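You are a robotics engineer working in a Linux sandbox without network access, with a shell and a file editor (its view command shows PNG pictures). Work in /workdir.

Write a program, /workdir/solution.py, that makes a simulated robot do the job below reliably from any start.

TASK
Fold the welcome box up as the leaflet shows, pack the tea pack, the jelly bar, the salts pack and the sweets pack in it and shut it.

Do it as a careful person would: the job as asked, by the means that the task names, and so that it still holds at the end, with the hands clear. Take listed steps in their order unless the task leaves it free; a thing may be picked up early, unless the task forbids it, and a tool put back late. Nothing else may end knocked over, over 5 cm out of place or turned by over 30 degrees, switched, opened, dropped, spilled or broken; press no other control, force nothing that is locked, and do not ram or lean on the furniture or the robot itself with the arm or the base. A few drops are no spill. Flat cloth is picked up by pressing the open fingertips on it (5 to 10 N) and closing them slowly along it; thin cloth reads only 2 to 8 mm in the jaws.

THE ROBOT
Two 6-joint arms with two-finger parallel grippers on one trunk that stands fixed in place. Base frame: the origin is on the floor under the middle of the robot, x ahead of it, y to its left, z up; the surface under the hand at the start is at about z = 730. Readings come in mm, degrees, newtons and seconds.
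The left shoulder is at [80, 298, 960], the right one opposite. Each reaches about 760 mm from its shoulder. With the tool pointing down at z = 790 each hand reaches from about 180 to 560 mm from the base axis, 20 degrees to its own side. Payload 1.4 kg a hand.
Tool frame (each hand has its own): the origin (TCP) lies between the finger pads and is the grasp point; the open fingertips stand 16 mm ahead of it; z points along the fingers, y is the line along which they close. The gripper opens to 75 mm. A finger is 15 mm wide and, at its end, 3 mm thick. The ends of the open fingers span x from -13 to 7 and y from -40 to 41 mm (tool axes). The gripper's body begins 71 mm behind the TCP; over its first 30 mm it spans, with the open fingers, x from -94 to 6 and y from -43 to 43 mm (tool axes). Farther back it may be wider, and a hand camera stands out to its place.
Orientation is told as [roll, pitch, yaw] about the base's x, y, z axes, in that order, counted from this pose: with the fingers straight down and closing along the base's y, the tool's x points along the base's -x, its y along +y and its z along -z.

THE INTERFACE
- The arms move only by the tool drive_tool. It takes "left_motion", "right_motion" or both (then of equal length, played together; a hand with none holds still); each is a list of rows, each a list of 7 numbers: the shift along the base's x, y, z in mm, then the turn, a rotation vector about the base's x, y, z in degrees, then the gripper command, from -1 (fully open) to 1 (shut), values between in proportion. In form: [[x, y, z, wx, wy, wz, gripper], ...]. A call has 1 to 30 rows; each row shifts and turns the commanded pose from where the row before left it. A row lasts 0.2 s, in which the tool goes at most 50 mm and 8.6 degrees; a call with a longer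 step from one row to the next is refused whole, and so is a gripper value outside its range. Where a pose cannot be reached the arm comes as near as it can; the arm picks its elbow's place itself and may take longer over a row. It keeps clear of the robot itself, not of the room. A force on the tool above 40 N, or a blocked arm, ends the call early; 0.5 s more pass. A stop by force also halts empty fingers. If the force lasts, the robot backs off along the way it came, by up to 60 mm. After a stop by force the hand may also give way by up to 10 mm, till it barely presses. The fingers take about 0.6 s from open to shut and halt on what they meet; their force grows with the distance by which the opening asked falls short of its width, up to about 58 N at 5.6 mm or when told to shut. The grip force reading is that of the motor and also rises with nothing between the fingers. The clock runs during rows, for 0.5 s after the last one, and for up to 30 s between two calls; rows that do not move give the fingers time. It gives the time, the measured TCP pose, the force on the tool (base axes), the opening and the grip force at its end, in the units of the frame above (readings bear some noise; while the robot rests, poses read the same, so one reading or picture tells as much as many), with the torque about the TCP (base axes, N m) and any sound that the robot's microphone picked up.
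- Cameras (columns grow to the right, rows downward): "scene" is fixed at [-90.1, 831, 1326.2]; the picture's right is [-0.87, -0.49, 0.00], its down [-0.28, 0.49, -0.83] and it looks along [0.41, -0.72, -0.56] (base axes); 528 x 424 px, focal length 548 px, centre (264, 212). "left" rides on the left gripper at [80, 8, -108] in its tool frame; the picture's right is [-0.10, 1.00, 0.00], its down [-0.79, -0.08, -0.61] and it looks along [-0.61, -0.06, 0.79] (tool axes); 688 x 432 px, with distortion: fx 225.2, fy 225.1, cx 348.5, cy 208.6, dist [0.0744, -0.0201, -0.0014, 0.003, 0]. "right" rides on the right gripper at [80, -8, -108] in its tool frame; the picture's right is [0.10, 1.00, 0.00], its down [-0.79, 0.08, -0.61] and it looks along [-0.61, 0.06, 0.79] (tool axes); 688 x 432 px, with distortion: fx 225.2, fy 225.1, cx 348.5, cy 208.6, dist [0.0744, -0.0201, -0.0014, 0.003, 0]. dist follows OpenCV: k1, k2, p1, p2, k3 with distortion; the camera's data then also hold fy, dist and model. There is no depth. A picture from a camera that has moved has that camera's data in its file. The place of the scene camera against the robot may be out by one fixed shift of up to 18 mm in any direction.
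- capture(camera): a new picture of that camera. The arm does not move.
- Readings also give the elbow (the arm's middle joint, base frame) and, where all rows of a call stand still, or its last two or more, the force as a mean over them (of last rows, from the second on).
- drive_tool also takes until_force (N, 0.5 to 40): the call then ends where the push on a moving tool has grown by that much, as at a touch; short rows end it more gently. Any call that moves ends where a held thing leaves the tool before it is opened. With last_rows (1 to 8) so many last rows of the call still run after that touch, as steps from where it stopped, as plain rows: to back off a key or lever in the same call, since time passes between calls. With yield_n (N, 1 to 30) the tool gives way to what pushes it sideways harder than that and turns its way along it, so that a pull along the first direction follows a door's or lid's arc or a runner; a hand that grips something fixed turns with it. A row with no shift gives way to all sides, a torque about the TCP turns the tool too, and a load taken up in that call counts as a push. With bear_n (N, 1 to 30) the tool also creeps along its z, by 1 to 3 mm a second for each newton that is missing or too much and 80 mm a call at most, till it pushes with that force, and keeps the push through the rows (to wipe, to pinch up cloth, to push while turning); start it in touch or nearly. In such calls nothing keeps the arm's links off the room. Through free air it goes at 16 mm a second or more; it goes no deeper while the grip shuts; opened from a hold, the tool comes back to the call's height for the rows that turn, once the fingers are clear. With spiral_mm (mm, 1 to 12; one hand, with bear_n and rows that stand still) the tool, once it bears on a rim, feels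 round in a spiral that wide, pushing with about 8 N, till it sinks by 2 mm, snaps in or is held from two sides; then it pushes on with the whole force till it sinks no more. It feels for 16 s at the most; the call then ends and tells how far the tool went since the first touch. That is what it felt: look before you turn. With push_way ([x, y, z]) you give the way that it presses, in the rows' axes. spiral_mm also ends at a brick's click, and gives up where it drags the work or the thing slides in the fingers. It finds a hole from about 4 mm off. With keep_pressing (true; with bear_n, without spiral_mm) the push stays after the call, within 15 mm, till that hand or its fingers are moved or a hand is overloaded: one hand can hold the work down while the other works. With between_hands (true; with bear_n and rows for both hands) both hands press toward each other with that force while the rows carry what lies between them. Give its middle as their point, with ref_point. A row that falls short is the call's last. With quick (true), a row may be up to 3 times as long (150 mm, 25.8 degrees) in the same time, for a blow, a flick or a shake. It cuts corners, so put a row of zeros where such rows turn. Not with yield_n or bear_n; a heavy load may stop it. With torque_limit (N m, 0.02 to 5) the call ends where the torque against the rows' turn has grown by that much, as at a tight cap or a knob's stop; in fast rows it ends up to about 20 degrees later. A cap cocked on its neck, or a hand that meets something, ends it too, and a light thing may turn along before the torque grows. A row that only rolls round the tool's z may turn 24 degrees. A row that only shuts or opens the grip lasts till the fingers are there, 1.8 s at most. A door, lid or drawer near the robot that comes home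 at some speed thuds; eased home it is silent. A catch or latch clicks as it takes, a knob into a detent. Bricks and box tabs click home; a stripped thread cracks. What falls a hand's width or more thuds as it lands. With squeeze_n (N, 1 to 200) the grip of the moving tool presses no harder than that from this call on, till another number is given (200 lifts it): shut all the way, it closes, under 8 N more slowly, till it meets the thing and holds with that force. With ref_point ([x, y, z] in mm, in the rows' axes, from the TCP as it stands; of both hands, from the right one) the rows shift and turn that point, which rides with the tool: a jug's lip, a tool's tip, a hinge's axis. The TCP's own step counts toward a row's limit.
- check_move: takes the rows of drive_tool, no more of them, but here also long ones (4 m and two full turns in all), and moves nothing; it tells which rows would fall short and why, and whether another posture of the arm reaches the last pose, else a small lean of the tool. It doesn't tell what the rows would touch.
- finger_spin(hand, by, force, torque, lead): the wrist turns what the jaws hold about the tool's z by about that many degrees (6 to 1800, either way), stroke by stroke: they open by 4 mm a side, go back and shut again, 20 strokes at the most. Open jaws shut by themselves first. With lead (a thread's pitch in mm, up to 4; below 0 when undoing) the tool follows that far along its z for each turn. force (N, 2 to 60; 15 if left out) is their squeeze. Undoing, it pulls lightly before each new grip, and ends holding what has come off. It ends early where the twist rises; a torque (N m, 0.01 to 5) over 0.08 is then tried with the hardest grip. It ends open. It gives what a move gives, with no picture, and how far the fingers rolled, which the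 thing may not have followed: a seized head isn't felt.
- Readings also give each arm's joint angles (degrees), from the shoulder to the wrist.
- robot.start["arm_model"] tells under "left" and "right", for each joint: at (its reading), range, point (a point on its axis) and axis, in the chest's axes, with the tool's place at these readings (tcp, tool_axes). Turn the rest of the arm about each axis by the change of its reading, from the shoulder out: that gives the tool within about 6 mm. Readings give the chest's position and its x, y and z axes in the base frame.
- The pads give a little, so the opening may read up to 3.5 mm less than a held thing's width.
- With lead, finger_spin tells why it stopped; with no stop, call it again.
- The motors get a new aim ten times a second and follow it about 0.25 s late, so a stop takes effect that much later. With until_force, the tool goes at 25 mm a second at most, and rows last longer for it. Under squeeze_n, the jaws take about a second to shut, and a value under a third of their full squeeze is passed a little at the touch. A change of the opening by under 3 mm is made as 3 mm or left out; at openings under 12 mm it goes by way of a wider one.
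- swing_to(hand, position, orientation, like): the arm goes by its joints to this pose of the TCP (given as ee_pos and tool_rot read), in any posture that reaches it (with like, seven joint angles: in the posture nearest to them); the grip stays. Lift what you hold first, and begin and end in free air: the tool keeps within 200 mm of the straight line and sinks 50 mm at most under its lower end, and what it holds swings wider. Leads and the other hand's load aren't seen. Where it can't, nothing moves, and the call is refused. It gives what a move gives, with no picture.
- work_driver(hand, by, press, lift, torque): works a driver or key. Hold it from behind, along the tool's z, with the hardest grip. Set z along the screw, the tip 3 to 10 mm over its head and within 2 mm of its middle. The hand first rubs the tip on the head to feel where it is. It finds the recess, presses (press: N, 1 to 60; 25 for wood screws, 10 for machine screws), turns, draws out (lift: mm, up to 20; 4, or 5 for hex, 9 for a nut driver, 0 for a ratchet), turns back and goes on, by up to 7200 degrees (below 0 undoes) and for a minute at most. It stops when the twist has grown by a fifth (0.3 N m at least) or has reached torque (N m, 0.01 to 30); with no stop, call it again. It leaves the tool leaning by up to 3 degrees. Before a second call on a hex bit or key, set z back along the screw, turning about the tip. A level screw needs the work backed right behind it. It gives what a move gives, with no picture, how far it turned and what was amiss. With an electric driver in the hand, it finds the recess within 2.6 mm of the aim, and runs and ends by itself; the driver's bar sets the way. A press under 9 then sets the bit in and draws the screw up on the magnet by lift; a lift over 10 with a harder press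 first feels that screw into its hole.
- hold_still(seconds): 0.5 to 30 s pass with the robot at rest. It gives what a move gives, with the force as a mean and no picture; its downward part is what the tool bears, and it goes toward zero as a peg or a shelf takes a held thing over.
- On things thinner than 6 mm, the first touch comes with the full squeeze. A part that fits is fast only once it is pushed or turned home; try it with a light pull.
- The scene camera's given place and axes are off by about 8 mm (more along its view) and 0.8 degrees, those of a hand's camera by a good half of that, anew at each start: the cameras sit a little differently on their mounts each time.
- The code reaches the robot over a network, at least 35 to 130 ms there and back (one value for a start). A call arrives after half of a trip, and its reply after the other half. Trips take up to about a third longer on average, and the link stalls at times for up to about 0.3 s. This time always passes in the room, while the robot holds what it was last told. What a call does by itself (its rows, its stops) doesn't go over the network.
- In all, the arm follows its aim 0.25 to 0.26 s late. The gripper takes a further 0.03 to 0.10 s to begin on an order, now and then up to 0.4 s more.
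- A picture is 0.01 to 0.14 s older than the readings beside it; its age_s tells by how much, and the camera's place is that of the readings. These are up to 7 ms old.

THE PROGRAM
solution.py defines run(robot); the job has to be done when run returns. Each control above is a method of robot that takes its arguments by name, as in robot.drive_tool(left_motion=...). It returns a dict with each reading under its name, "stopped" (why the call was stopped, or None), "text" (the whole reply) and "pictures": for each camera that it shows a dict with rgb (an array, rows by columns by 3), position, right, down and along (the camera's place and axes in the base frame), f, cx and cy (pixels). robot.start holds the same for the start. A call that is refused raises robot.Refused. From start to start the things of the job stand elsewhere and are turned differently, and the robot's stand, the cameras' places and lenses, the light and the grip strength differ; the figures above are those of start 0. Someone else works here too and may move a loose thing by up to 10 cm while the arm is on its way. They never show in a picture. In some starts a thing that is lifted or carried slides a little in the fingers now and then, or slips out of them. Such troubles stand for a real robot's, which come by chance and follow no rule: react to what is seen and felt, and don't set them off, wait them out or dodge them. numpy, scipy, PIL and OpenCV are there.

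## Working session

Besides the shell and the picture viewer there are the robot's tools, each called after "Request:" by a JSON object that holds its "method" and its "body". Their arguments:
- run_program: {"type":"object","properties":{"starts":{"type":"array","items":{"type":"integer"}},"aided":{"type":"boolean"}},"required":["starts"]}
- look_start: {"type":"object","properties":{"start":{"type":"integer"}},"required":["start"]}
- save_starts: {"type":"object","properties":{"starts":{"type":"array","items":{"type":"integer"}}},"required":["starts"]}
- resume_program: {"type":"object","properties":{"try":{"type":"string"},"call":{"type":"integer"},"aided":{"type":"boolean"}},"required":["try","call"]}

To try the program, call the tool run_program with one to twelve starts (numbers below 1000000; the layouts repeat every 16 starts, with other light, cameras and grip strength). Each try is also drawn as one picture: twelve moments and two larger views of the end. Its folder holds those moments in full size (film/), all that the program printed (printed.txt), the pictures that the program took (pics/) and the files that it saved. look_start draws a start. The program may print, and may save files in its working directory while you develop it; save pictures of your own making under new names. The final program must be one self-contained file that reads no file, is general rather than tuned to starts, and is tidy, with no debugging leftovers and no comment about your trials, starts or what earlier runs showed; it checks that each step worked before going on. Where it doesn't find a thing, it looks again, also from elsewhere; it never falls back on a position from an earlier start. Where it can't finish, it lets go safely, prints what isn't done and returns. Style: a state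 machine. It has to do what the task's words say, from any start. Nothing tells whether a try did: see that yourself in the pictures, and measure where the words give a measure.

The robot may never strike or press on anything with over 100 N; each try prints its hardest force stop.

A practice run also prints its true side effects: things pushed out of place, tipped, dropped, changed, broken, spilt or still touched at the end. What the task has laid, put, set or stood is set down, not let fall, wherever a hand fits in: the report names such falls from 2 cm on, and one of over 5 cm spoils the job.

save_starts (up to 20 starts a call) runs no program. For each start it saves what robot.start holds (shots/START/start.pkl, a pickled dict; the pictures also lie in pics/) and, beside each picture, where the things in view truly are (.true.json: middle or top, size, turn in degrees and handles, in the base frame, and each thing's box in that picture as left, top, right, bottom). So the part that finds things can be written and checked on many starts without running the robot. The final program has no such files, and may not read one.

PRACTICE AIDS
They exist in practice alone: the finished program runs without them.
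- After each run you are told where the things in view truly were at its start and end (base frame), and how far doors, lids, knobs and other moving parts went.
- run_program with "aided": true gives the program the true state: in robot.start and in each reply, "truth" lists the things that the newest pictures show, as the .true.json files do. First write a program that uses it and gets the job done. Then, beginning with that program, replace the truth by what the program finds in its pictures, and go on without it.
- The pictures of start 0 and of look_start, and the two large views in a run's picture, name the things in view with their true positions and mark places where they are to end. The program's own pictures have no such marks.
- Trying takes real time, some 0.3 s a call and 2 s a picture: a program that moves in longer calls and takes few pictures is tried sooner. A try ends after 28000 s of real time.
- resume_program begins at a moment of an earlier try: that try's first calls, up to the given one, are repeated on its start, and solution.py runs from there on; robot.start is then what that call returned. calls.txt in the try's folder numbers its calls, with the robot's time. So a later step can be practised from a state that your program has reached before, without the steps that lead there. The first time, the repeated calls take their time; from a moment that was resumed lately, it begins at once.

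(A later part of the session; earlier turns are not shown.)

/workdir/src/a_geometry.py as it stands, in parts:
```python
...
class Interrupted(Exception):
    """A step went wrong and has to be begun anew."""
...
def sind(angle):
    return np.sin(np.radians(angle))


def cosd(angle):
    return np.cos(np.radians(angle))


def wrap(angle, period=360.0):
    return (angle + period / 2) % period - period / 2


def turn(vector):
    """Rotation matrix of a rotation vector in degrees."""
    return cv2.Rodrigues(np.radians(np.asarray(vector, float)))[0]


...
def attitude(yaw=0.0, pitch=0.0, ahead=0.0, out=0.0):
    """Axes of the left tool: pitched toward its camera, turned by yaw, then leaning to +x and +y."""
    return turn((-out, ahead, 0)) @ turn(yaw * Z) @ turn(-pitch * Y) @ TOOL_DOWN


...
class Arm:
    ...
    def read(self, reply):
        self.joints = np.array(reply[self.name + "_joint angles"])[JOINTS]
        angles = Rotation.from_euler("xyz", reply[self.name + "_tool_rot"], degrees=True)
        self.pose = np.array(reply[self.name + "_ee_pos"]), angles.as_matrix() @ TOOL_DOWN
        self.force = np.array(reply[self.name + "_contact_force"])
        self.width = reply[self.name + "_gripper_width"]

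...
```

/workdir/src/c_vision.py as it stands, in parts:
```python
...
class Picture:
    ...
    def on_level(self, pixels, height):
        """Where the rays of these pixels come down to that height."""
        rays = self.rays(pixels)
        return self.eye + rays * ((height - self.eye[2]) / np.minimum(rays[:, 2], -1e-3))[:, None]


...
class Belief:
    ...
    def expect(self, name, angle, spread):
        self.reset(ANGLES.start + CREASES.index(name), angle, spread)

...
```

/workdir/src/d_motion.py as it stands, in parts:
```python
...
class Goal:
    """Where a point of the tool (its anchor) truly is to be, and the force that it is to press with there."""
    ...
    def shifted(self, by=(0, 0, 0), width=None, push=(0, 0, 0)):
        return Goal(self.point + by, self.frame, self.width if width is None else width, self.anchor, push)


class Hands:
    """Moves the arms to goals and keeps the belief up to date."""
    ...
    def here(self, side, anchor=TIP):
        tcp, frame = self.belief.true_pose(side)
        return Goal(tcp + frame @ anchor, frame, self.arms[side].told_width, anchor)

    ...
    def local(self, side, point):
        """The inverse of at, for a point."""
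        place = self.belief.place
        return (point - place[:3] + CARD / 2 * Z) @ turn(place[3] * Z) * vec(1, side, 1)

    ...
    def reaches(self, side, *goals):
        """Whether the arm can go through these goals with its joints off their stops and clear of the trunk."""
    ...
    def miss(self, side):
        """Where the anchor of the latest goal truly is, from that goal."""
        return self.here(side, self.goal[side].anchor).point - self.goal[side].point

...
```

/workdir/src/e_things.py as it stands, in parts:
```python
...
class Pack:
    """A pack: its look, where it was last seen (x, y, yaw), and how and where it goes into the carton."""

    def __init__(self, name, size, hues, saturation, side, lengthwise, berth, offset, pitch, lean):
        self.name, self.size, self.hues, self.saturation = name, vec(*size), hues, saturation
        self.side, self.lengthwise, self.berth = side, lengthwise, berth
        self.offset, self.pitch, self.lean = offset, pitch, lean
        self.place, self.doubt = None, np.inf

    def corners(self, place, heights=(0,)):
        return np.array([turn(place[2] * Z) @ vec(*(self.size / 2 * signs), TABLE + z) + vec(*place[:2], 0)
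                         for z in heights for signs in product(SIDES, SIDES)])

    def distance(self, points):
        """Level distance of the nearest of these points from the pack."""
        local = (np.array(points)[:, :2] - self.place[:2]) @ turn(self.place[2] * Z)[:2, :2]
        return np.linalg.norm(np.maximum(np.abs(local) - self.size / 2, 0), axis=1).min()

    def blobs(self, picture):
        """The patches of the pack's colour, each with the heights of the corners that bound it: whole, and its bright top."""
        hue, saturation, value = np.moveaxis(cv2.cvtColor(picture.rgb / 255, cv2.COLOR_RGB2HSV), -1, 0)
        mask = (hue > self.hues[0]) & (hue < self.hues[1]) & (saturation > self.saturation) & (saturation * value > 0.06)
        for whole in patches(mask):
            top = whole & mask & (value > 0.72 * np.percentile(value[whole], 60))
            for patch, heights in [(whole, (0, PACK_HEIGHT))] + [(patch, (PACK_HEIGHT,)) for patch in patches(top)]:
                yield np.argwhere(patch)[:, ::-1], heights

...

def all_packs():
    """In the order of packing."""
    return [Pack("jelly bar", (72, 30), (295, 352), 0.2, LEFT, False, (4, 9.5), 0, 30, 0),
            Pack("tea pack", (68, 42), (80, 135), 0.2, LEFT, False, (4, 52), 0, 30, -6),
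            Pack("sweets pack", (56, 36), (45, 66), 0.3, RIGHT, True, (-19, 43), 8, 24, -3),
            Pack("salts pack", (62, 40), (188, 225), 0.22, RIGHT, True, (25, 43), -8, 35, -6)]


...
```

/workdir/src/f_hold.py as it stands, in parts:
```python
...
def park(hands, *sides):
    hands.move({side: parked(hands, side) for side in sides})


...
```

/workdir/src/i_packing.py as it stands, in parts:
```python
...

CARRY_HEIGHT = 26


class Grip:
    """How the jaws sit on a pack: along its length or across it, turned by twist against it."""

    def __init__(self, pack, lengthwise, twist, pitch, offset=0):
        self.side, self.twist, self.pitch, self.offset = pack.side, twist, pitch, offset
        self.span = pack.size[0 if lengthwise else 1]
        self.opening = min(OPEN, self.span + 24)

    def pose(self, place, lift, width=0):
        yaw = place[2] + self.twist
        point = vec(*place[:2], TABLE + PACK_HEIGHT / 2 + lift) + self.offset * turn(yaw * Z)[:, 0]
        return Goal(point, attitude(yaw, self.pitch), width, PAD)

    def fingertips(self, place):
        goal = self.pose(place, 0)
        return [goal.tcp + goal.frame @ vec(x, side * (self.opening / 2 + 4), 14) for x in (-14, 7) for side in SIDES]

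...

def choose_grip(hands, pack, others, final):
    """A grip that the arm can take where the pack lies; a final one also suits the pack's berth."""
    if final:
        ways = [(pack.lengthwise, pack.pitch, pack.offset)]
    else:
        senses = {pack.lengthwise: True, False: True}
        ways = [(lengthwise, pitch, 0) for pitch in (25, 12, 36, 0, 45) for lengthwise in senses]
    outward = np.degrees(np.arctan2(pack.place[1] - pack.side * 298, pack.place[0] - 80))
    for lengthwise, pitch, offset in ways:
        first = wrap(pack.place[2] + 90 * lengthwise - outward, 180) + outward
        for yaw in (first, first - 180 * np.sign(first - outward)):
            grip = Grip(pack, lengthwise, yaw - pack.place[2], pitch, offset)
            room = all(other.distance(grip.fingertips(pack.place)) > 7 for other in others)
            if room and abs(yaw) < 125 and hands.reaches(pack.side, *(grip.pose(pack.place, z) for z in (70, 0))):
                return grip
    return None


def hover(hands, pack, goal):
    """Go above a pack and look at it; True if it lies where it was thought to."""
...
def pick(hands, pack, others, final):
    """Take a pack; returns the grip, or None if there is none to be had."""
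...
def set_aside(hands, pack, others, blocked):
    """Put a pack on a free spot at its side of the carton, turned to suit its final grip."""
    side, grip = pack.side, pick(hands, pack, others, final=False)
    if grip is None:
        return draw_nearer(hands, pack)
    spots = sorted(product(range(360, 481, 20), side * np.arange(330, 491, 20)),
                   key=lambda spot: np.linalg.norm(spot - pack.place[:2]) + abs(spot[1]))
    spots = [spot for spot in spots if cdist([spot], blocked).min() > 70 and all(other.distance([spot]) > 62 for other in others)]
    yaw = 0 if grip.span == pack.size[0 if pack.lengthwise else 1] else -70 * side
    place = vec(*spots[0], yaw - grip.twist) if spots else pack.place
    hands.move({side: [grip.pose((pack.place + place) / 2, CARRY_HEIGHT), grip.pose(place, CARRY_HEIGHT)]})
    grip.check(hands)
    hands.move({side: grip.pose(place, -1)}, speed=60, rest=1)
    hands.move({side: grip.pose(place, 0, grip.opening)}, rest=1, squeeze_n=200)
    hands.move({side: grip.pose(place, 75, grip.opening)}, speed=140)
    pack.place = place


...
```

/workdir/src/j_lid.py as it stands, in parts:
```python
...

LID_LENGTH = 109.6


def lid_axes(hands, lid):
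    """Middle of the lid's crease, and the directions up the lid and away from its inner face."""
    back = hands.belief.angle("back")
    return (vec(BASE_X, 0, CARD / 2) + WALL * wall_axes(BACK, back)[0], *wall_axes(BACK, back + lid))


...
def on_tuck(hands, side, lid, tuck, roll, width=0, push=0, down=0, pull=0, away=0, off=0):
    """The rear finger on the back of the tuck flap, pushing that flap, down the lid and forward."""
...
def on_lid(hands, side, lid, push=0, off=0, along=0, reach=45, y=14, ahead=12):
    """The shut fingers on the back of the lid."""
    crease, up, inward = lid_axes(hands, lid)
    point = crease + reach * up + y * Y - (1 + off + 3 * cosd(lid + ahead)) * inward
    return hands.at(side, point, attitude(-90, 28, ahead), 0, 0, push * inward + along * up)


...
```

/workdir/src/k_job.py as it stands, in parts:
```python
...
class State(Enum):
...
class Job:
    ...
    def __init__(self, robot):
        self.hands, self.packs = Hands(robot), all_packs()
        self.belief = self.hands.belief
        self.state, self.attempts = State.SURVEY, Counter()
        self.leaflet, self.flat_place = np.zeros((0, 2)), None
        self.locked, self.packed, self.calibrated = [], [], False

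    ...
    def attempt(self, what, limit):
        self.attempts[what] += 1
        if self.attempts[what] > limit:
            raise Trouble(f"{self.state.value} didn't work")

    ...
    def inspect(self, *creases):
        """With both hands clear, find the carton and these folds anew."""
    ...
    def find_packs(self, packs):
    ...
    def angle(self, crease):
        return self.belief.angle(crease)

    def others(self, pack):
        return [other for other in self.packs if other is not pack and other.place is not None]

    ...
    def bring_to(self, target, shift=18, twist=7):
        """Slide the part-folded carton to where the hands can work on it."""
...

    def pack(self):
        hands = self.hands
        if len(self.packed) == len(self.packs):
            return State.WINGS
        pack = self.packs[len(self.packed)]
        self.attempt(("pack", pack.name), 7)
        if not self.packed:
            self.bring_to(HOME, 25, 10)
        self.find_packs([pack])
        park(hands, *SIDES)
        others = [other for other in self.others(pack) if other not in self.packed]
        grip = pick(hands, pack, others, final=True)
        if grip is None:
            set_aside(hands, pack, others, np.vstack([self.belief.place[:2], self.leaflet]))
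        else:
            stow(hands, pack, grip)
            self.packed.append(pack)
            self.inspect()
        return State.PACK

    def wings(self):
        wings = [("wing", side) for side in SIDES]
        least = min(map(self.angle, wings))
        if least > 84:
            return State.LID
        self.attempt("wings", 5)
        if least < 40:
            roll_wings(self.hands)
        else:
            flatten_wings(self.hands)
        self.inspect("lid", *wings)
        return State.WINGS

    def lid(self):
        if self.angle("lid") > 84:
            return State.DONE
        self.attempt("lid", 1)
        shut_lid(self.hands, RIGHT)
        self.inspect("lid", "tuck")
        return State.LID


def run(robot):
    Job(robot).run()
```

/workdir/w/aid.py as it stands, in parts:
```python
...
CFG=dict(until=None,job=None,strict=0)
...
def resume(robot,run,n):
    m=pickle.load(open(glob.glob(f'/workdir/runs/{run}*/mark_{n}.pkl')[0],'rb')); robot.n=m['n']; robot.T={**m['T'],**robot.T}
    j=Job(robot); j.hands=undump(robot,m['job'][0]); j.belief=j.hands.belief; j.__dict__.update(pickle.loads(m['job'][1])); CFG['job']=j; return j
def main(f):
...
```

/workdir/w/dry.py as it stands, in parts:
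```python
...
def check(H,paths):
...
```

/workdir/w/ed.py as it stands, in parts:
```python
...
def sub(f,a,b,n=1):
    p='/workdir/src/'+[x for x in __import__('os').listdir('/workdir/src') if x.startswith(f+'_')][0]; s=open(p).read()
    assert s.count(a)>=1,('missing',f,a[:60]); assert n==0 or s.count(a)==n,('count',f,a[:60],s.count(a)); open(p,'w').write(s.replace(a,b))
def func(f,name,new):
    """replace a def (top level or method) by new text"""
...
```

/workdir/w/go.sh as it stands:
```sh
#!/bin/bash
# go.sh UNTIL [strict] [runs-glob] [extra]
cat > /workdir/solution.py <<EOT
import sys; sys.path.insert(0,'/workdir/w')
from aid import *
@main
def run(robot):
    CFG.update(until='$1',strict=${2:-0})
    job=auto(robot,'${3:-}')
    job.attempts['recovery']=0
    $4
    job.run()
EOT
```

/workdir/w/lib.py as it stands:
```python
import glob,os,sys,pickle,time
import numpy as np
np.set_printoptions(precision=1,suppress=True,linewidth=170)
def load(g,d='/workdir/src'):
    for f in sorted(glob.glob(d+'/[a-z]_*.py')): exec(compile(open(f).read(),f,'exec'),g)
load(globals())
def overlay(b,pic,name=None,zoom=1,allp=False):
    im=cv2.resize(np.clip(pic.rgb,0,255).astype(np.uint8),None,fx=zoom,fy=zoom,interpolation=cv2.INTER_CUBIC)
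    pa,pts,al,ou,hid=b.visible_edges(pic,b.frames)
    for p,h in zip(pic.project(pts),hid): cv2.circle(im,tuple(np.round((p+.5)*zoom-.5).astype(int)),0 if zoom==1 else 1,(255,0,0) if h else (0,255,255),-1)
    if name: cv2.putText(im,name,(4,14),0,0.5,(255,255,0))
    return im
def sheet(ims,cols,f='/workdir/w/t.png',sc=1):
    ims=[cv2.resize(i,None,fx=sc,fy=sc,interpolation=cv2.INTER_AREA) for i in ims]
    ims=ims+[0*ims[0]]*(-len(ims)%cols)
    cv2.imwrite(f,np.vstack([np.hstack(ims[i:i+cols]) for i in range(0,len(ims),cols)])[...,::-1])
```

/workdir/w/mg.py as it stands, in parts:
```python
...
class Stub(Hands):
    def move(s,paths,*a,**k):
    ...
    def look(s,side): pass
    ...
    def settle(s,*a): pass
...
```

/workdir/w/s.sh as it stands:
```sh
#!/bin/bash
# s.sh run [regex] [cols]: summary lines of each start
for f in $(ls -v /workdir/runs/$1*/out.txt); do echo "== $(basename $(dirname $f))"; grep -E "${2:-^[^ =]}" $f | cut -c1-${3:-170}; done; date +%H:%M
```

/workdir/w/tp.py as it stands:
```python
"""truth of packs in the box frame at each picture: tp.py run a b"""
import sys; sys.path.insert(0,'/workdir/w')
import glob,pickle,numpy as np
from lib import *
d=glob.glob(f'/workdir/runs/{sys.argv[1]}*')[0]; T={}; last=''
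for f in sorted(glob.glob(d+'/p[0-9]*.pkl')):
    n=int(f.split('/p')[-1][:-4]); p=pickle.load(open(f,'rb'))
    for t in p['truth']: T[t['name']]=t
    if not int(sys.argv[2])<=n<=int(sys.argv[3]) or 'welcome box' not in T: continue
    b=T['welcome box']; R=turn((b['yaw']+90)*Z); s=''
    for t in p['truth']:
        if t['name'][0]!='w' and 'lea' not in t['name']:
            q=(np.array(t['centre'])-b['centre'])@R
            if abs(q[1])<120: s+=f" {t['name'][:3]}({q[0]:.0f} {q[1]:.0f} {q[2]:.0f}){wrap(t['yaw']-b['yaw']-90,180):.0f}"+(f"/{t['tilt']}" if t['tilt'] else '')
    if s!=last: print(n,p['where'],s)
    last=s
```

```bash
cd /workdir; grep -l "LID=9[0-9]" runs/*/out.txt runs/*/printed.txt 2>/dev/null; f=$(grep -l "LID=9[0-9]" runs/*/out.txt runs/*/printed.txt 2>/dev/null | tail -1); grep -E "TF=" $f | sed -E 's/ (LFE|LIW|LOW|LWT|RFE|RIW|ROW|RWT|LBE|RBE|FW|BW)=[-0-9]+//g' | cut -c1-170 | tail -26
```

```text
runs/071_start13/out.txt
342 l(-11 223 170) e(-1 3 0) F(0 0 -2) w58.6 | r(17 159 248) e(-3 1 -2) F(1 0 0) w50.2 B(373 -4 0)-9 LLW=96 RLW=98 TF=1 LID=-1
343 r(58 29 247) e(-2 1 1) F(-1 -1 -1) w50.2 B(373 -4 0)-9 TF=1 LID=-1 RLW=98 LLW=96
344  look r 283/342 d (0 0 1) P (375 -2 731 -7) FW~90 BW~90 TF~2 LFE~90 LBE~89 LLW~96 LOW~89 LWT~91 LIW~89 RFE~90 RBE~89 RLW~98 ROW~89 RWT~90 RIW~89 | B(373 -4 0)-9 TF=1 
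345 r(61 5 204) e(-1 0 2) F(1 0 -1) w50.2 B(373 -4 0)-9 TF=1 LID=-1 RLW=98 LLW=96
346 r(59 5 201) e(-2 -1 -2) F(1 0 0) w1.2 B(373 -5 0)-8 TF=2 LID=-2 RLW=98 LLW=96
347 r(58 6 200) e(-3 -1 -3) F(1 0 7) w1.2 B(373 -5 0)-8 TF=2 LID=-2 RLW=98 LLW=96
348 r(24 6 178) e(-2 -2 -3) F(-1 -1 6) w1.0 B(373 -5 0)-8 TF=69 RLW=98 LLW=96
349 r(19 7 166) e(-3 -3 -3) F(-2 -1 7) w14.4 B(373 -4 0)-8 TF=85 LID=6 RLW=98 LLW=96
350 r(14 6 153) e(-1 -2 0) F(-2 -1 6) w40.3 B(373 -4 0)-8 TF=115 LID=10 RLW=98 LLW=96
351 r(-10 7 138) e(-2 -3 -1) F(-3 0 5) w40.1 B(374 -4 0)-8 TF=115 LID=27 RLW=98 LLW=96
352 l(63 17 108) e(0 3 0) F(-1 1 -1) [rF(-3 -1 4)] B(374 -4 0)-8 TF=115 LID=28 LLW=96 RLW=98
353 l(37 17 96) e(-7 4 -5) F(0 0 0) B(374 -4 0)-8 LID=29 TF=115 LLW=96 RLW=98
354 r(-24 10 121) e(0 -6 -4) F(-2 0 2) w39.8 | l(26 18 95) e(-9 5 -3) F(2 0 1) B(379 -6 0)-3 LID=40 TF=115 LLW=96 RLW=98
355 r(-34 10 105) e(2 -7 -2) F(-4 0 2) w39.8 | l(18 17 89) e(-8 4 -3) F(2 -2 1) B(379 -6 0)-3 TF=115 LID=50 LLW=96 RLW=98
356 r(-41 10 88) e(4 -7 0) F(-2 0 1) w39.8 | l(13 17 81) e(-8 4 -4) F(4 -2 2) B(379 -6 0)-3 TF=115 LID=61 LLW=96 RLW=98
357 r(-42 10 73) e(6 -6 1) F(-2 0 -1) w39.8 | l(9 17 74) e(-7 4 -5) F(3 -1 2) B(381 -6 0)-2 TF=115 LID=70 LLW=96 RLW=98
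358 r(-40 10 58) e(9 -7 3) F(-3 0 0) w39.8 | l(8 18 69) e(-6 4 -3) F(0 0 2) B(383 -5 0)-1 TF=115 LID=77 LLW=96
359 r(-78 3 66) e(-2 1 -3) F(-1 0 0) w40.1 | l(8 19 66) e(-5 6 -5) F(-1 0 1) B(383 -5 0)-1 LID=80 TF=98 LLW=96 RLW=98
B(383 -5 0)-1 LID=80 TF=98 LLW=96 RLW=98
360 l(7 20 54) e(-3 7 -3) F(-1 0 13) B(383 -5 0)-1 LID=91 LLW=96 TF=89 RLW=98
B(383 -5 0)-1 LID=91 LLW=96 TF=89 RLW=98
361 r(-43 22 81) e(-4 -1 -1) F(-1 -1 1) [lF(0 0 12)] B(383 -5 0)-1 LID=91 TF=89 LLW=96
362 r(-44 23 55) e(-5 -2 -2) F(0 -1 16) [lF(0 -1 12)] B(383 -5 0)-1 LID=91 TF=88 LLW=96
B(383 -5 0)-1 LID=91 TF=88 LLW=96
363 l(4 46 134) e(-3 2 -3) F(1 -1 -1) | r(-38 50 133) e(-3 0 -4) F(0 0 -1) B(384 -5 0)-1 LID=92 LLW=96 TF=88 RLW=98
```

```bash
cd /workdir/w; cat ed.py; cat > e1.py <<'EOF'
from ed import *
sub('e','''    """A pack: its look, where it was last seen (x, y, yaw), and how and where it goes into the carton."""

    def __init__(self, name, size, hues, saturation, side, lengthwise, berth, offset, pitch, lean):
        self.name, self.size, self.hues, self.saturation = name, vec(*size), hues, saturation
        self.side, self.lengthwise, self.berth = side, lengthwise, berth
        self.offset, self.pitch, self.lean = offset, pitch, lean
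''','''    """A pack: its look, its side and layer in the carton, and where it was last seen (x, y, yaw)."""

    def __init__(self, name, size, hues, saturation, side, layer):
        self.name, self.size, self.hues, self.saturation = name, vec(*size), hues, saturation
        self.side, self.layer = side, layer
''')
sub('e','''    def blobs(self, picture):
        """The patches of the pack's colour, each with the heights of the corners that bound it: whole, and its bright top."""
        hue, saturation, value = np.moveaxis(cv2.cvtColor(picture.rgb / 255, cv2.COLOR_RGB2HSV), -1, 0)
        mask = (hue > self.hues[0]) & (hue < self.hues[1]) & (saturation > self.saturation) & (saturation * value > 0.06)
''','''    def mask(self, picture):
        hue, saturation, value = np.moveaxis(cv2.cvtColor(picture.rgb / 255, cv2.COLOR_RGB2HSV), -1, 0)
        return (hue > self.hues[0]) & (hue < self.hues[1]) & (saturation > self.saturation) & (saturation * value > 0.06)

    def blobs(self, picture):
        """The patches of the pack's colour, whole and their bright tops, each with the heights of its corners."""
        mask, value = self.mask(picture), picture.rgb.max(axis=-1)
''')
func('e','all_packs','''def all_packs():
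    """In the order of packing."""
    return [Pack("tea pack", (68, 42), (80, 135), 0.2, LEFT, 0),
            Pack("jelly bar", (72, 30), (295, 352), 0.2, LEFT, 1),
            Pack("salts pack", (62, 40), (188, 225), 0.22, RIGHT, 0),
            Pack("sweets pack", (56, 36), (45, 66), 0.3, RIGHT, 1)]
''')
sub('i','''CARRY_HEIGHT = 26
''','''CARRY_HEIGHT, RIM_HEIGHT = 24, 77
STOW_PITCH = 33     # with less, the hand's body meets the lid
''')
sub('i','''    def __init__(self, pack, lengthwise, twist, pitch, offset=0):
        self.side, self.twist, self.pitch, self.offset = pack.side, twist, pitch, offset
''','''    def __init__(self, pack, lengthwise, twist, pitch):
        self.side, self.lengthwise, self.twist, self.pitch = pack.side, lengthwise, twist, pitch
''')
sub('i','''        yaw = place[2] + self.twist
        point = vec(*place[:2], TABLE + PACK_HEIGHT / 2 + lift) + self.offset * turn(yaw * Z)[:, 0]
        return Goal(point, attitude(yaw, self.pitch), width, PAD)
''','''        point = vec(*place[:2], TABLE + PACK_HEIGHT / 2 + lift)
        return Goal(point, attitude(place[2] + self.twist, self.pitch), width, PAD)
''')
func('i','choose_grip','''def choose_grip(hands, pack, others, pitches):
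    """A grip with one of these pitches that the arm can take where the pack lies."""
    outward = np.degrees(np.arctan2(pack.place[1] - pack.side * 298, pack.place[0] - 80))
    for lengthwise, pitch in product((False, True) if pack.size[0] < OPEN - 12 else (False,), pitches):
        first = wrap(pack.place[2] + 90 * lengthwise - outward, 180) + outward
        for yaw in (first, first - 180 * np.sign(first - outward)):
            grip = Grip(pack, lengthwise, yaw - pack.place[2], pitch)
            room = all(other.distance(grip.fingertips(pack.place)) > 7 for other in others)
            if room and abs(yaw) < 125 and hands.reaches(pack.side, *(grip.pose(pack.place, z) for z in (70, 0))):
                return grip
    return None
''')
func('i','pick','''def pick(hands, pack, others, pitches):
    """Take a pack; returns the grip, or None if there is none to be had."""
    side = pack.side
    for _ in range(4):
        grip = choose_grip(hands, pack, others, pitches)
        if grip is None:
            return None
        if hover(hands, pack, grip.pose(pack.place, 70, grip.opening)):
            break
    hands.move({side: grip.pose(pack.place, 24, grip.opening)}, speed=120)
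    hands.settle(side, (grip.opening - grip.span) / 3)
    hands.move({side: grip.pose(pack.place, 0, grip.opening)}, speed=70)
    if hands.miss(side)[2] > 8:
        raise Interrupted("a finger has come down on a pack")
    hands.move({side: grip.pose(pack.place, 0)}, rest=3, squeeze_n=14)
    grip.check(hands)
    hands.move({side: grip.pose(pack.place, CARRY_HEIGHT)}, speed=100)
    grip.check(hands)
    return grip
''')
sub('i','''    """Put a pack on a free spot at its side of the carton, turned to suit its final grip."""
    side, grip = pack.side, pick(hands, pack, others, final=False)
''','''    """Put a pack on a free spot at its side of the carton, turned to suit the grip for stowing it."""
    side, grip = pack.side, pick(hands, pack, others, (25, 12, 36, 0, 45))
''')
sub('i','''    yaw = 0 if grip.span == pack.size[0 if pack.lengthwise else 1] else -70 * side
    place = vec(*spots[0], yaw - grip.twist) if spots else pack.place
''','''    place = vec(*spots[0], -grip.twist) if spots else pack.place
''')
func('i','stow','''def over_berth(hands, pack, lift, width=0, x=2, y=38):
    return hands.at(pack.side, (x, y, CARD + PACK_HEIGHT / 2 + lift), attitude(0, STOW_PITCH), width, anchor=PAD)


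def stow(hands, pack, grip):
    """Carry a pack into the carton and set it down."""
    side, floor, y = pack.side, pack.layer * PACK_HEIGHT, min(38, 63 - grip.span / 2)
    pack.place = None
    hands.move({side: over_berth(hands, pack, CARRY_HEIGHT, x=-10, y=200)})
    hands.look(side)
    grip.check(hands)
    hands.move({side: [over_berth(hands, pack, RIM_HEIGHT, x=-10, y=170), over_berth(hands, pack, RIM_HEIGHT, x=-4, y=y)]})
    hands.move({side: [over_berth(hands, pack, lift, y=y) for lift in (50, floor + 12)]}, speed=100)
    hands.move({side: over_berth(hands, pack, floor - 1, y=y)}, speed=50, rest=1)
    width = hands.arms[side].width + 8
    hands.move({side: hands.here(side, PAD).shifted(width=width)}, rest=2, squeeze_n=200)
    hands.move({side: [hands.goal[side].shifted(lift * Z) for lift in (30, 100 - floor)]}, speed=100)


def lies_inside(hands, pack):
    """Look down into the carton for the pack's colour."""
    hands.move({pack.side: over_berth(hands, pack, 125, 60, x=0)})
    picture = hands.look(pack.side)
    pixels = np.vstack([np.argwhere(ndimage.binary_opening(pack.mask(picture)))[:, ::-1], (0, 0)])
    spots = hands.local(LEFT, picture.on_level(pixels, TABLE + PACK_HEIGHT * (pack.layer + 1)))
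    return np.sum(np.all(np.abs(spots[:, :2]) < (BASE_X, BASE_Y - 5), axis=1)) > 150
''')
func('k','pack','''    def pack(self):
        hands = self.hands
        if len(self.packed) == len(self.packs):
            return State.WINGS
        pack = self.packs[len(self.packed)]
        if pack.place is None and lies_inside(hands, pack):
            self.packed.append(pack)
            park(hands, pack.side)
            return State.PACK
        self.attempt(("pack", pack.name), 7)
        if not self.packed:
            self.bring_to(LID_PLACE, 20, 8)
        if pack.place is None:
            park(hands, *SIDES)
            self.find_packs([pack])
            park(hands, *SIDES)
        grip = pick(hands, pack, self.others(pack), [STOW_PITCH])
        if grip is None:
            set_aside(hands, pack, self.others(pack), np.vstack([self.belief.place[:2], self.leaflet]))
        else:
            stow(hands, pack, grip)
        return State.PACK
''')
sub('j','LID_LENGTH = 109.6\n','LID_LENGTH = 109.6\nLID_PLACE = vec(364, 0, -2)\n')
func('j','on_tuck','''def on_tuck(hands, side, lid, tuck, roll, width=0, push=0, down=0, pull=0, away=0, off=0, radius=32):
    """The rear finger on the back of the tuck flap, pushing that flap, down the lid and forward."""
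    crease, up, inward = lid_axes(hands, lid)
    along, face = lid_axes(hands, lid + tuck)[1:]
    frame = attitude(-90, 30, -roll)
    point = crease + LID_LENGTH * up + radius * along + 4 * Y - away * frame[:, 2]
    point -= (CARD / 2 + off + 3 * max(0, -cosd(lid + tuck - roll))) * face
    return hands.at(side, point, frame, width, int(width < 45), push * face - down * up + pull * inward)
''')
func('j','shut_lid','''def fold_tuck(hands, side):
    """Pinch the tuck flap and fold it square, with the lid upright."""
    def pose(lid, tuck, width=0, **more):
        return on_tuck(hands, side, lid, tuck, min(lid + tuck, 68), width, **more)

    lid, tuck = hands.belief.angle("lid"), min(hands.belief.angle("tuck"), 68)
    hands.move({-side: hands.at(-side, (-10, 220, 170), attitude(0, 15), 60),
                side: hands.at(side, (0, 180, 250), attitude(-90, 40), 50)})
    hands.move({side: pose(lid, tuck, 50, away=50)})
    hands.look(side)
    hands.move({side: pose(lid, tuck, 50)}, speed=80)
    hands.move({side: [pose(lid / 2, tuck, 25), pose(0, tuck)]}, speed=60, rest=2, squeeze_n=45)
    if hands.arms[side].width < 0.5:
        raise Interrupted("the tuck flap isn't in the fingers")
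    hands.move({side: [pose(0, angle, down=7) for angle in np.linspace(tuck, 68, 7)]}, speed=80, spin=35)
    hands.move({side: [on_tuck(hands, side, 0, 78, 64, 8, down=6), on_tuck(hands, side, 0, 90, 60, 13, down=5)]},
               speed=60, spin=25, squeeze_n=200)


def shut_lid(hands, side, tuck=113):
    """One hand holds the folded tuck flap and leads it in behind the front wall; the other brings the lid down."""
    other, push = -side, 3.8

    def lead(lid, roll, pull, **more):
        """Hold the flap at its angle; how far the finger has got tells how hard it has to push from then on."""
        nonlocal push
        hands.move({side: on_tuck(hands, side, lid, tuck, roll, 40, push, pull=pull), **more.get("too", {})}, speed=60, spin=25)
        short = (hands.local(side, hands.goal[side].point) - hands.point(side)) @ lid_axes(hands, lid + tuck)[2]
        if short < -14:
            raise Interrupted("the finger has slid off the tuck flap")
        push = np.clip(push + 0.15 * short, 2, 8)

    hands.move({side: on_tuck(hands, side, 2, 102, 58, 20, push, pull=0.3)}, speed=60, spin=25)
    for lid, roll, pull in ((5, 55, 0.5), (12, 42, 0.9), (20, 30, 1.2)):
        lead(lid, roll, pull)
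    hands.move({other: [on_lid(hands, other, 20, off=20).shifted(other * 200 * Y + 30 * Z),
                        on_lid(hands, other, 20, off=30).shifted(other * 120 * Y), on_lid(hands, other, 20, off=20)]})
    hands.move({other: [on_lid(hands, other, 20), on_lid(hands, other, 20, 2)]}, speed=70)
    for lid in (32, 44, 55, 64, 73):
        lead(lid, 24, 0.4, too={other: on_lid(hands, other, lid, 1.7 + lid / 50, along=2 * sind(lid))})
    hands.move({side: [on_tuck(hands, side, 73, 100, 24, 40), on_tuck(hands, side, 73, 100, 24, 40, off=20).shifted(10 * Z)],
                other: [on_lid(hands, other, 75, 3)] * 2}, speed=80)
    hands.move({other: [on_lid(hands, other, 85, 6), on_lid(hands, other, 92, 12)]}, speed=60, rest=2)

    def near_front(push=0, off=0):
        return on_lid(hands, side, 92, push, off, reach=95, y=20, ahead=-20)

    hands.move({side: [near_front(off=35).shifted(-30 * X), near_front(off=25)]})
    hands.move({side: [near_front(), near_front(15)]}, speed=70, rest=2)
    hands.move({hand: [hands.goal[hand].shifted(), hands.goal[hand].shifted(80 * Z + hand * 30 * Y)] for hand in SIDES}, speed=80)
    hands.belief.expect("lid", 90, 5)
    hands.belief.expect("tuck", 90, 5)
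''')
func('k','lid','''    def lid(self):
        if self.angle("lid") > 84:
            return State.DONE
        self.attempt("lid", 4)
        if self.angle("lid") < 15:
            self.bring_to(LID_PLACE, 22, 9)
        fold_tuck(self.hands, RIGHT)
        shut_lid(self.hands, RIGHT)
        self.inspect("lid", "tuck")
        return State.LID
''')
sub('k','''        self.attempt("wings", 5)
''','''        self.attempt("wings", 5)
        if least < 40:
            self.bring_to(LID_PLACE, 20, 8)
''')
EOF
python3 e1.py; cd ..; grep -n "def pack" -A3 src/k_job.py | head; python3 -c "
import sys; sys.path.insert(0,'w')
from lib import *
print('ok')"
```

```text
import re
def sub(f,a,b,n=1):
    p='/workdir/src/'+[x for x in __import__('os').listdir('/workdir/src') if x.startswith(f+'_')][0]; s=open(p).read()
    assert s.count(a)>=1,('missing',f,a[:60]); assert n==0 or s.count(a)==n,('count',f,a[:60],s.count(a)); open(p,'w').write(s.replace(a,b))
def func(f,name,new):
    """replace a def (top level or method) by new text"""
    p='/workdir/src/'+[x for x in __import__('os').listdir('/workdir/src') if x.startswith(f+'_')][0]; L=open(p).read().split('\n')
    i=[k for k,l in enumerate(L) if re.match(r'\s{0,4}def '+name+r'\(',l)]; assert len(i)==1,(name,i); i=i[0]; ind=len(L[i])-len(L[i].lstrip()); j=i+1
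    while j<len(L) and (not L[j].strip() or len(L[j])-len(L[j].lstrip())>ind): j+=1
    if new:
        while not L[j-1].strip(): j-=1
    open(p,'w').write('\n'.join(L[:i]+(new.strip('\n').split('\n') if new else [])+L[j:]))
311:    def pack(self):
312-        hands = self.hands
313-        if len(self.packed) == len(self.packs):
314-            return State.WINGS
ok
```

```bash
cd /workdir/w; cat > e1.py <<'EOF'
from ed import *
sub('j','''    def lead(lid, roll, pull, **more):
        """Hold the flap at its angle; how far the finger has got tells how hard it has to push from then on."""
        nonlocal push
        hands.move({side: on_tuck(hands, side, lid, tuck, roll, 40, push, pull=pull), **more.get("too", {})}, speed=60, spin=25)
''','''    def lead(lid, roll, pull, along_with):
        """Hold the flap at its angle; how far the finger has got tells how hard it has to push from then on."""
        nonlocal push
        hands.move({side: on_tuck(hands, side, lid, tuck, roll, 40, push, pull=pull), **along_with}, speed=60, spin=25)
''')
sub('j','lead(lid, roll, pull)\n','lead(lid, roll, pull, {})\n')
sub('j','too={other','{other')
s=open('aid.py').read()
s=s.replace("""j.__dict__.update(pickle.loads(m['job'][1])); CFG['job']=j; return j""","""j.__dict__.update(pickle.loads(m['job'][1])); fresh(j); CFG['job']=j; return j""")
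s+='''
def fresh(j):
    old={p.name:p for p in j.packs}; j.packs=all_packs()
    for p in j.packs: p.place,p.doubt=old[p.name].place,old[p.name].doubt
    j.packed=[p for p in j.packs if p.name in [q.name for q in j.packed]]
    h=Hands(j.hands.robot)
    for k,v in h.__dict__.items(): j.hands.__dict__.setdefault(k,v)
'''
open('aid.py','w').write(s)
EOF
python3 e1.py; cd ..; bash w/go.sh DONE 3 083
```

```text
(no output)
```

Request:
{"method": "resume_program", "body": {"try": "083_start0", "call": 387, "aided": true}}

```text
start 0: the program ran to its end; ended at 1004 s after 288 calls; force stops 0; side effects: none; picture: runs/085_start0/film.png
truly, at the start (base frame, mm): welcome box middle [411.0, 125.0, 731.0], turned -92.0 degrees; tea pack middle [513.0, 364.0, 738.0], turned 137.0 degrees; welcome box inside top [415.0, 125.0, 732.0], turned -92.0 degrees; jelly bar middle [364.0, 502.0, 738.0], turned -44.0 degrees; salts pack middle [617.0, -112.0, 738.0], turned -129.0 degrees; sweets pack middle [275.0, -58.0, 738.0], turned 57.0 degrees; welcome box right front ear middle [323.0, 13.0, 731.0], turned to -0.0 degrees (shut 90.0, open 0.0); welcome box right wall top middle [405.0, -28.0, 731.0], turned to 0.0 degrees (shut 90.0, open 0.0); welcome box right outer wall middle [406.0, 3.0, 731.0], turned to 0.0 degrees (shut 90.0, open 0.0); welcome box right inner wall middle [403.0, -58.0, 731.0], turned to 0.0 degrees (shut 90.0, open 0.0); welcome box front wall middle [327.0, 128.0, 731.0], turned to 0.0 degrees (shut 90.0, open 0.0); welcome box left front ear middle [333.0, 244.0, 731.0], turned to -0.0 degrees (shut 90.0, open 0.0); welcome box left wall top middle [417.0, 277.0, 731.0], turned to 0.0 degrees (shut 90.0,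 open 0.0); welcome box left outer wall middle [416.0, 247.0, 731.0], turned to -0.0 degrees (shut 90.0, open 0.0); welcome box left inner wall middle [419.0, 308.0, 731.0], turned to 0.0 degrees (shut 90.0, open 0.0); welcome box right back ear middle [489.0, 6.0, 731.0], turned to 0.0 degrees (shut 90.0, open 0.0)
truly, at the end (base frame, mm): welcome box middle [355.0, -11.0, 731.0], turned -72.0 degrees; tea pack middle [319.0, 34.0, 740.0], turned -162.0 degrees; welcome box inside top [359.0, -10.0, 732.0], turned -72.0 degrees; jelly bar middle [320.0, 36.0, 757.0], turned 17.0 degrees; salts pack middle [343.0, -42.0, 740.0], turned -168.0 degrees; sweets pack middle [343.0, -34.0, 757.0], turned -1.0 degrees; welcome box right lid wing middle [411.0, -87.0, 842.0], turned to 79.9 degrees (shut 90.0, open 0.0); welcome box left lid wing middle [357.0, 79.0, 842.0], turned to 88.1 degrees (shut 90.0, open 0.0); welcome box left wall top middle [327.0, 75.0, 788.0], turned to 91.3 degrees (shut 90.0, open 0.0); welcome box right wall top middle [383.0, -98.0, 788.0], turned to 85.0 degrees (shut 90.0, open 0.0); welcome box left outer wall middle [327.0, 78.0, 760.0], turned to 89.5 degrees (shut 90.0, open 0.0); welcome box right front ear middle [353.0, -108.0, 758.0], turned to 89.5 degrees (shut 90.0, open 0.0); welcome box right outer wall middle [384.0, -101.0, 760.0], turned to 89.6 degrees (shut 90.0, open 0.0); welcome box left inner wall middle [328.0, 73.0, 760.0], turned to 88.8 degrees (shut 90.0, open 0.0); welcome box right inner wall middle [382.0, -96.0, 760.0], turned to 94.7 degrees (shut 90.0, open 0.0); welcome box left back ear middle [357.0, 85.0, 758.0], turned to 89.5 degrees (shut 90.0, open 0.0)
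truly, parts that move: welcome box right front ear turns from 90 (shut) to 0 (open) degrees: -0 at the start, -0 to 90 on the way, 89.5 at the end; welcome box right wall top turns from 90 (shut) to 0 (open) degrees: 0 at the start, 0 to 87.5 on the way, 85 at the end; welcome box right outer wall turns from 90 (shut) to 0 (open) degrees: 0 at the start, 0 to 90.4 on the way, 89.6 at the end; welcome box right inner wall turns from 90 (shut) to 0 (open) degrees: 0 at the start, 0 to 94.9 on the way, 94.7 at the end; welcome box front wall turns from 90 (shut) to 0 (open) degrees: 0 at the start, 0 to 90.9 on the way, 89.3 at the end; welcome box left front ear turns from 90 (shut) to 0 (open) degrees: -0 at the start, -0 to 90.2 on the way, 89.5 at the end; welcome box left wall top turns from 90 (shut) to 0 (open) degrees: 0 at the start, 0 to 91.4 on the way, 91.3 at the end; welcome box left outer wall turns from 90 (shut) to 0 (open) degrees: -0 at the start, -0 to 90.5 on the way, 89.5 at the end
```

```bash
cd /workdir; S='LFE|LIW|LOW|LWT|RFE|RIW|ROW|RWT|LBE|RBE|FW|BW'; bash w/s.sh 085 '^[^ =]|LOST|click' 170 | sed -E "s/ ($S)=[-0-9]+//g" | head -40; python3 w/tp.py 085 380 600 | tail -4; grep -E "fold_tuck|lead|shut_lid" runs/085*/out.txt | sed -E "s/ ($S|LLW|RLW)=[-0-9]+//g" | cut -c1-150 | head -30
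```

```text
== 085_start0
resume (np.float64(0.0), '/workdir/runs/083_start0/mark_387.pkl')
# PACK 387-401 t=612 B(379 -5 0)-3
# PACK 401-404 t=614 B(379 -5 0)-3 RLW=-12
# PACK 404-418 t=633 B(379 -9 0)-2
# PACK 418-421 t=636 B(379 -9 0)-2 RLW=-12
# PACK 421-435 t=655 B(379 -9 0)-2 RLW=-12
# PACK 435-438 t=659 B(379 -9 0)-2 RLW=-12
# PACK 438-452 t=678 B(379 -9 0)-2 RLW=-12
# PACK 452-455 t=681 B(379 -9 0)-2 RLW=-12
# WINGS 455-470 t=712 B(384 -6 0)-4 LLW=62 RLW=60
# WINGS 470-481 t=733 B(384 -4 0)-5 LLW=97 RLW=96
= 506 review 0.10 LOST err (58 11 -14) LID~90/-1 TF~90/50 RLW~96/77
# LID 481-511 t=785 B(326 -10 0)10 LLW=96 RLW=77 TF=50
!! 519 pinch_side_walls:164  (-1 1 2) (-2 -1 7) row 3 (row 3: the arm would meet the robot's body; short by 6.0 mm and 0.0 degrees)
While shutting the lid: a pose was out of reach
# LID 511-527 t=805 B(362 -28 0)13 LLW=96 RLW=77
# LID 527-599 t=903 B(360 -12 0)15 LLW=84 RLW=77
# LID 599-671 t=1000 B(355 -11 0)18 LLW=88 RLW=80
Gave up: shutting the lid didn't work. Not done: shutting the lid
19:01
555 inspect:64  tea(-7 47 9)-2 jel(-6 48 26)-3 sal(-4 -32 9)-5 swe(1 -24 26)-17
559 pinch_side_walls:163  tea(-8 48 9)-2 jel(-7 49 26)-3 sal(-5 -31 9)-6 swe(-0 -23 26)-18
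570 inspect:64  tea(-13 50 9)-2 jel(-9 49 26)-1 sal(-7 -30 9)-6 swe(-2 -22 26)-18
597 inspect:64  tea(-13 50 9)-2 jel(-10 49 26)-1 sal(-6 -30 9)-6 swe(-2 -23 26)-18
  482 fold_tuck:86 l(-12 223 164) e(-2 4 -6) F(-1 0 -1) w59.4 | r(-2 182 250) e(-2 -1 0) F(-1 0 0) w49.9 B(384 -4 0)-5 
  483 fold_tuck:88 r(62 29 243) e(-1 0 1) F(-2 -1 -1) w49.9 B(384 -4 0)-5 
  484 fold_tuck:89 look r d (2 -1 2) err (0 5 1) 
  485 fold_tuck:90 r(62 6 200) e(-1 -2 1) F(-2 -1 1) w49.9 B(384 -4 0)-5 
  486 fold_tuck:91 r(53 7 197) e(-2 -3 -3) F(2 3 2) w1.1 B(384 -4 0)-4 
  487 fold_tuck:94 r(21 6 176) e(-4 -2 -4) F(-1 0 6) w1.1 B(383 -4 0)-4 TF=68 
  488 fold_tuck:95 r(21 7 167) e(-1 -3 -1) F(0 0 4) w11.9 B(383 -4 0)-4 TF=88 
  489 shut_lid:112 r(18 7 157) e(-2 -3 -3) F(0 1 4) w20.0 B(383 -4 0)-4 LID=4 TF=108 
  490 lead:106 r(17 7 154) e(0 -3 2) F(0 1 3) w40.3 B(383 -4 0)-4 LID=5 TF=113 
  491 lead:106 r(3 9 143) e(-3 -5 -4) F(0 2 1) w40.3 B(383 -4 0)-4 LID=9 TF=121 
  492 lead:106 r(-10 13 132) e(-4 -9 -8) F(-1 -1 0) w40.0 B(383 -4 0)-4 TF=81 
  493 shut_lid:115 l(63 18 106) e(1 4 -2) F(-2 2 0) B(383 -4 0)-4 TF=64 
  494 shut_lid:117 l(31 21 92) e(-11 8 -9) F(0 0 0) B(368 -6 0)3 LID=3 TF=64 
  495 lead:106 r(-21 13 123) e(1 -10 -2) F(-1 0 0) w40.0 | l(18 21 89) e(-15 8 -8) F(2 -1 0) B(356 -9 0)9 TF=64 
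  496 lead:106 r(-32 11 109) e(4 -7 1) F(-1 -1 1) w40.0 | l(11 20 86) e(-14 7 -6) F(2 -1 2) B(350 -9 0)8 LID=4 TF=65 
  497 lead:106 r(-39 9 92) e(5 -5 3) F(-1 0 0) w40.0 | l(3 21 78) e(-16 8 -7) F(2 1 1) B(342 -10 0)9 LID=4 TF=65 
  498 lead:106 r(-43 7 77) e(5 -3 4) F(0 -1 0) w40.0 | l(0 23 71) e(-14 10 -8) F(2 -1 1) B(338 -9 0)7 LID=5 TF=68 
  499 lead:106 r(-43 5 63) e(7 -1 7) F(0 0 1) w40.0 | l(-10 24 61) e(-22 11 -11) F(1 0 1) B(328 -10 0)10 LID=4 
  500 shut_lid:120 r(-75 6 70) e(1 -2 0) F(1 1 -1) w40.0 | l(1 22 58) e(-11 9 -13) F(0 0 0) B(326 -10 0)10 TF=64 
  501 shut_lid:122 l(4 22 44) e(-6 9 -13) F(-1 2 10) B(326 -10 0)10 
  502 shut_lid:127 r(-50 23 80) e(-10 -2 -1) F(-2 0 1) B(326 -10 0)10 TF=81 
  503 shut_lid:128 r(-62 41 36) e(-24 -19 -19) F(-2 0 13) B(326 -10 0)10 
  504 shut_lid:129 l(4 47 128) e(-4 4 -8) F(-1 0 -2) | r(-40 53 132) e(-3 -3 -4) F(0 0 -1) B(326 -10 0)10 TF=50 
  573 fold_tuck:86 l(-10 221 167) e(0 1 -3) F(1 -1 1) w60.1 | r(-1 180 248) e(-1 0 -2) F(0 0 -1) w50.8 B(398 -11 0)-2 TF=78 
  574 fold_tuck:88 r(-15 27 198) e(0 2 2) F(0 -1 0) w50.8 B(398 -11 0)-2 TF=78 
  575 fold_tuck:89 look r d (1 -1 -1) err (-6 8 0) TF~68/78 LLW~95/84
  576 fold_tuck:90 r(24 3 179) e(-2 1 -1) F(-1 0 1) w50.8 B(398 -11 0)-2 TF=78 
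  577 fold_tuck:91 r(26 3 178) e(-1 1 -2) F(1 0 1) w1.1 B(399 -11 0)-2 TF=68 
  578 fold_tuck:94 r(25 2 175) e(-1 2 -5) F(0 -1 6) w1.1 B(399 -11 0)-2 TF=69 
  579 fold_tuck:95 r(24 6 162) e(0 -2 -6) F(0 1 5) w14.3 B(400 -12 0)-2 LID=4 TF=91 
```

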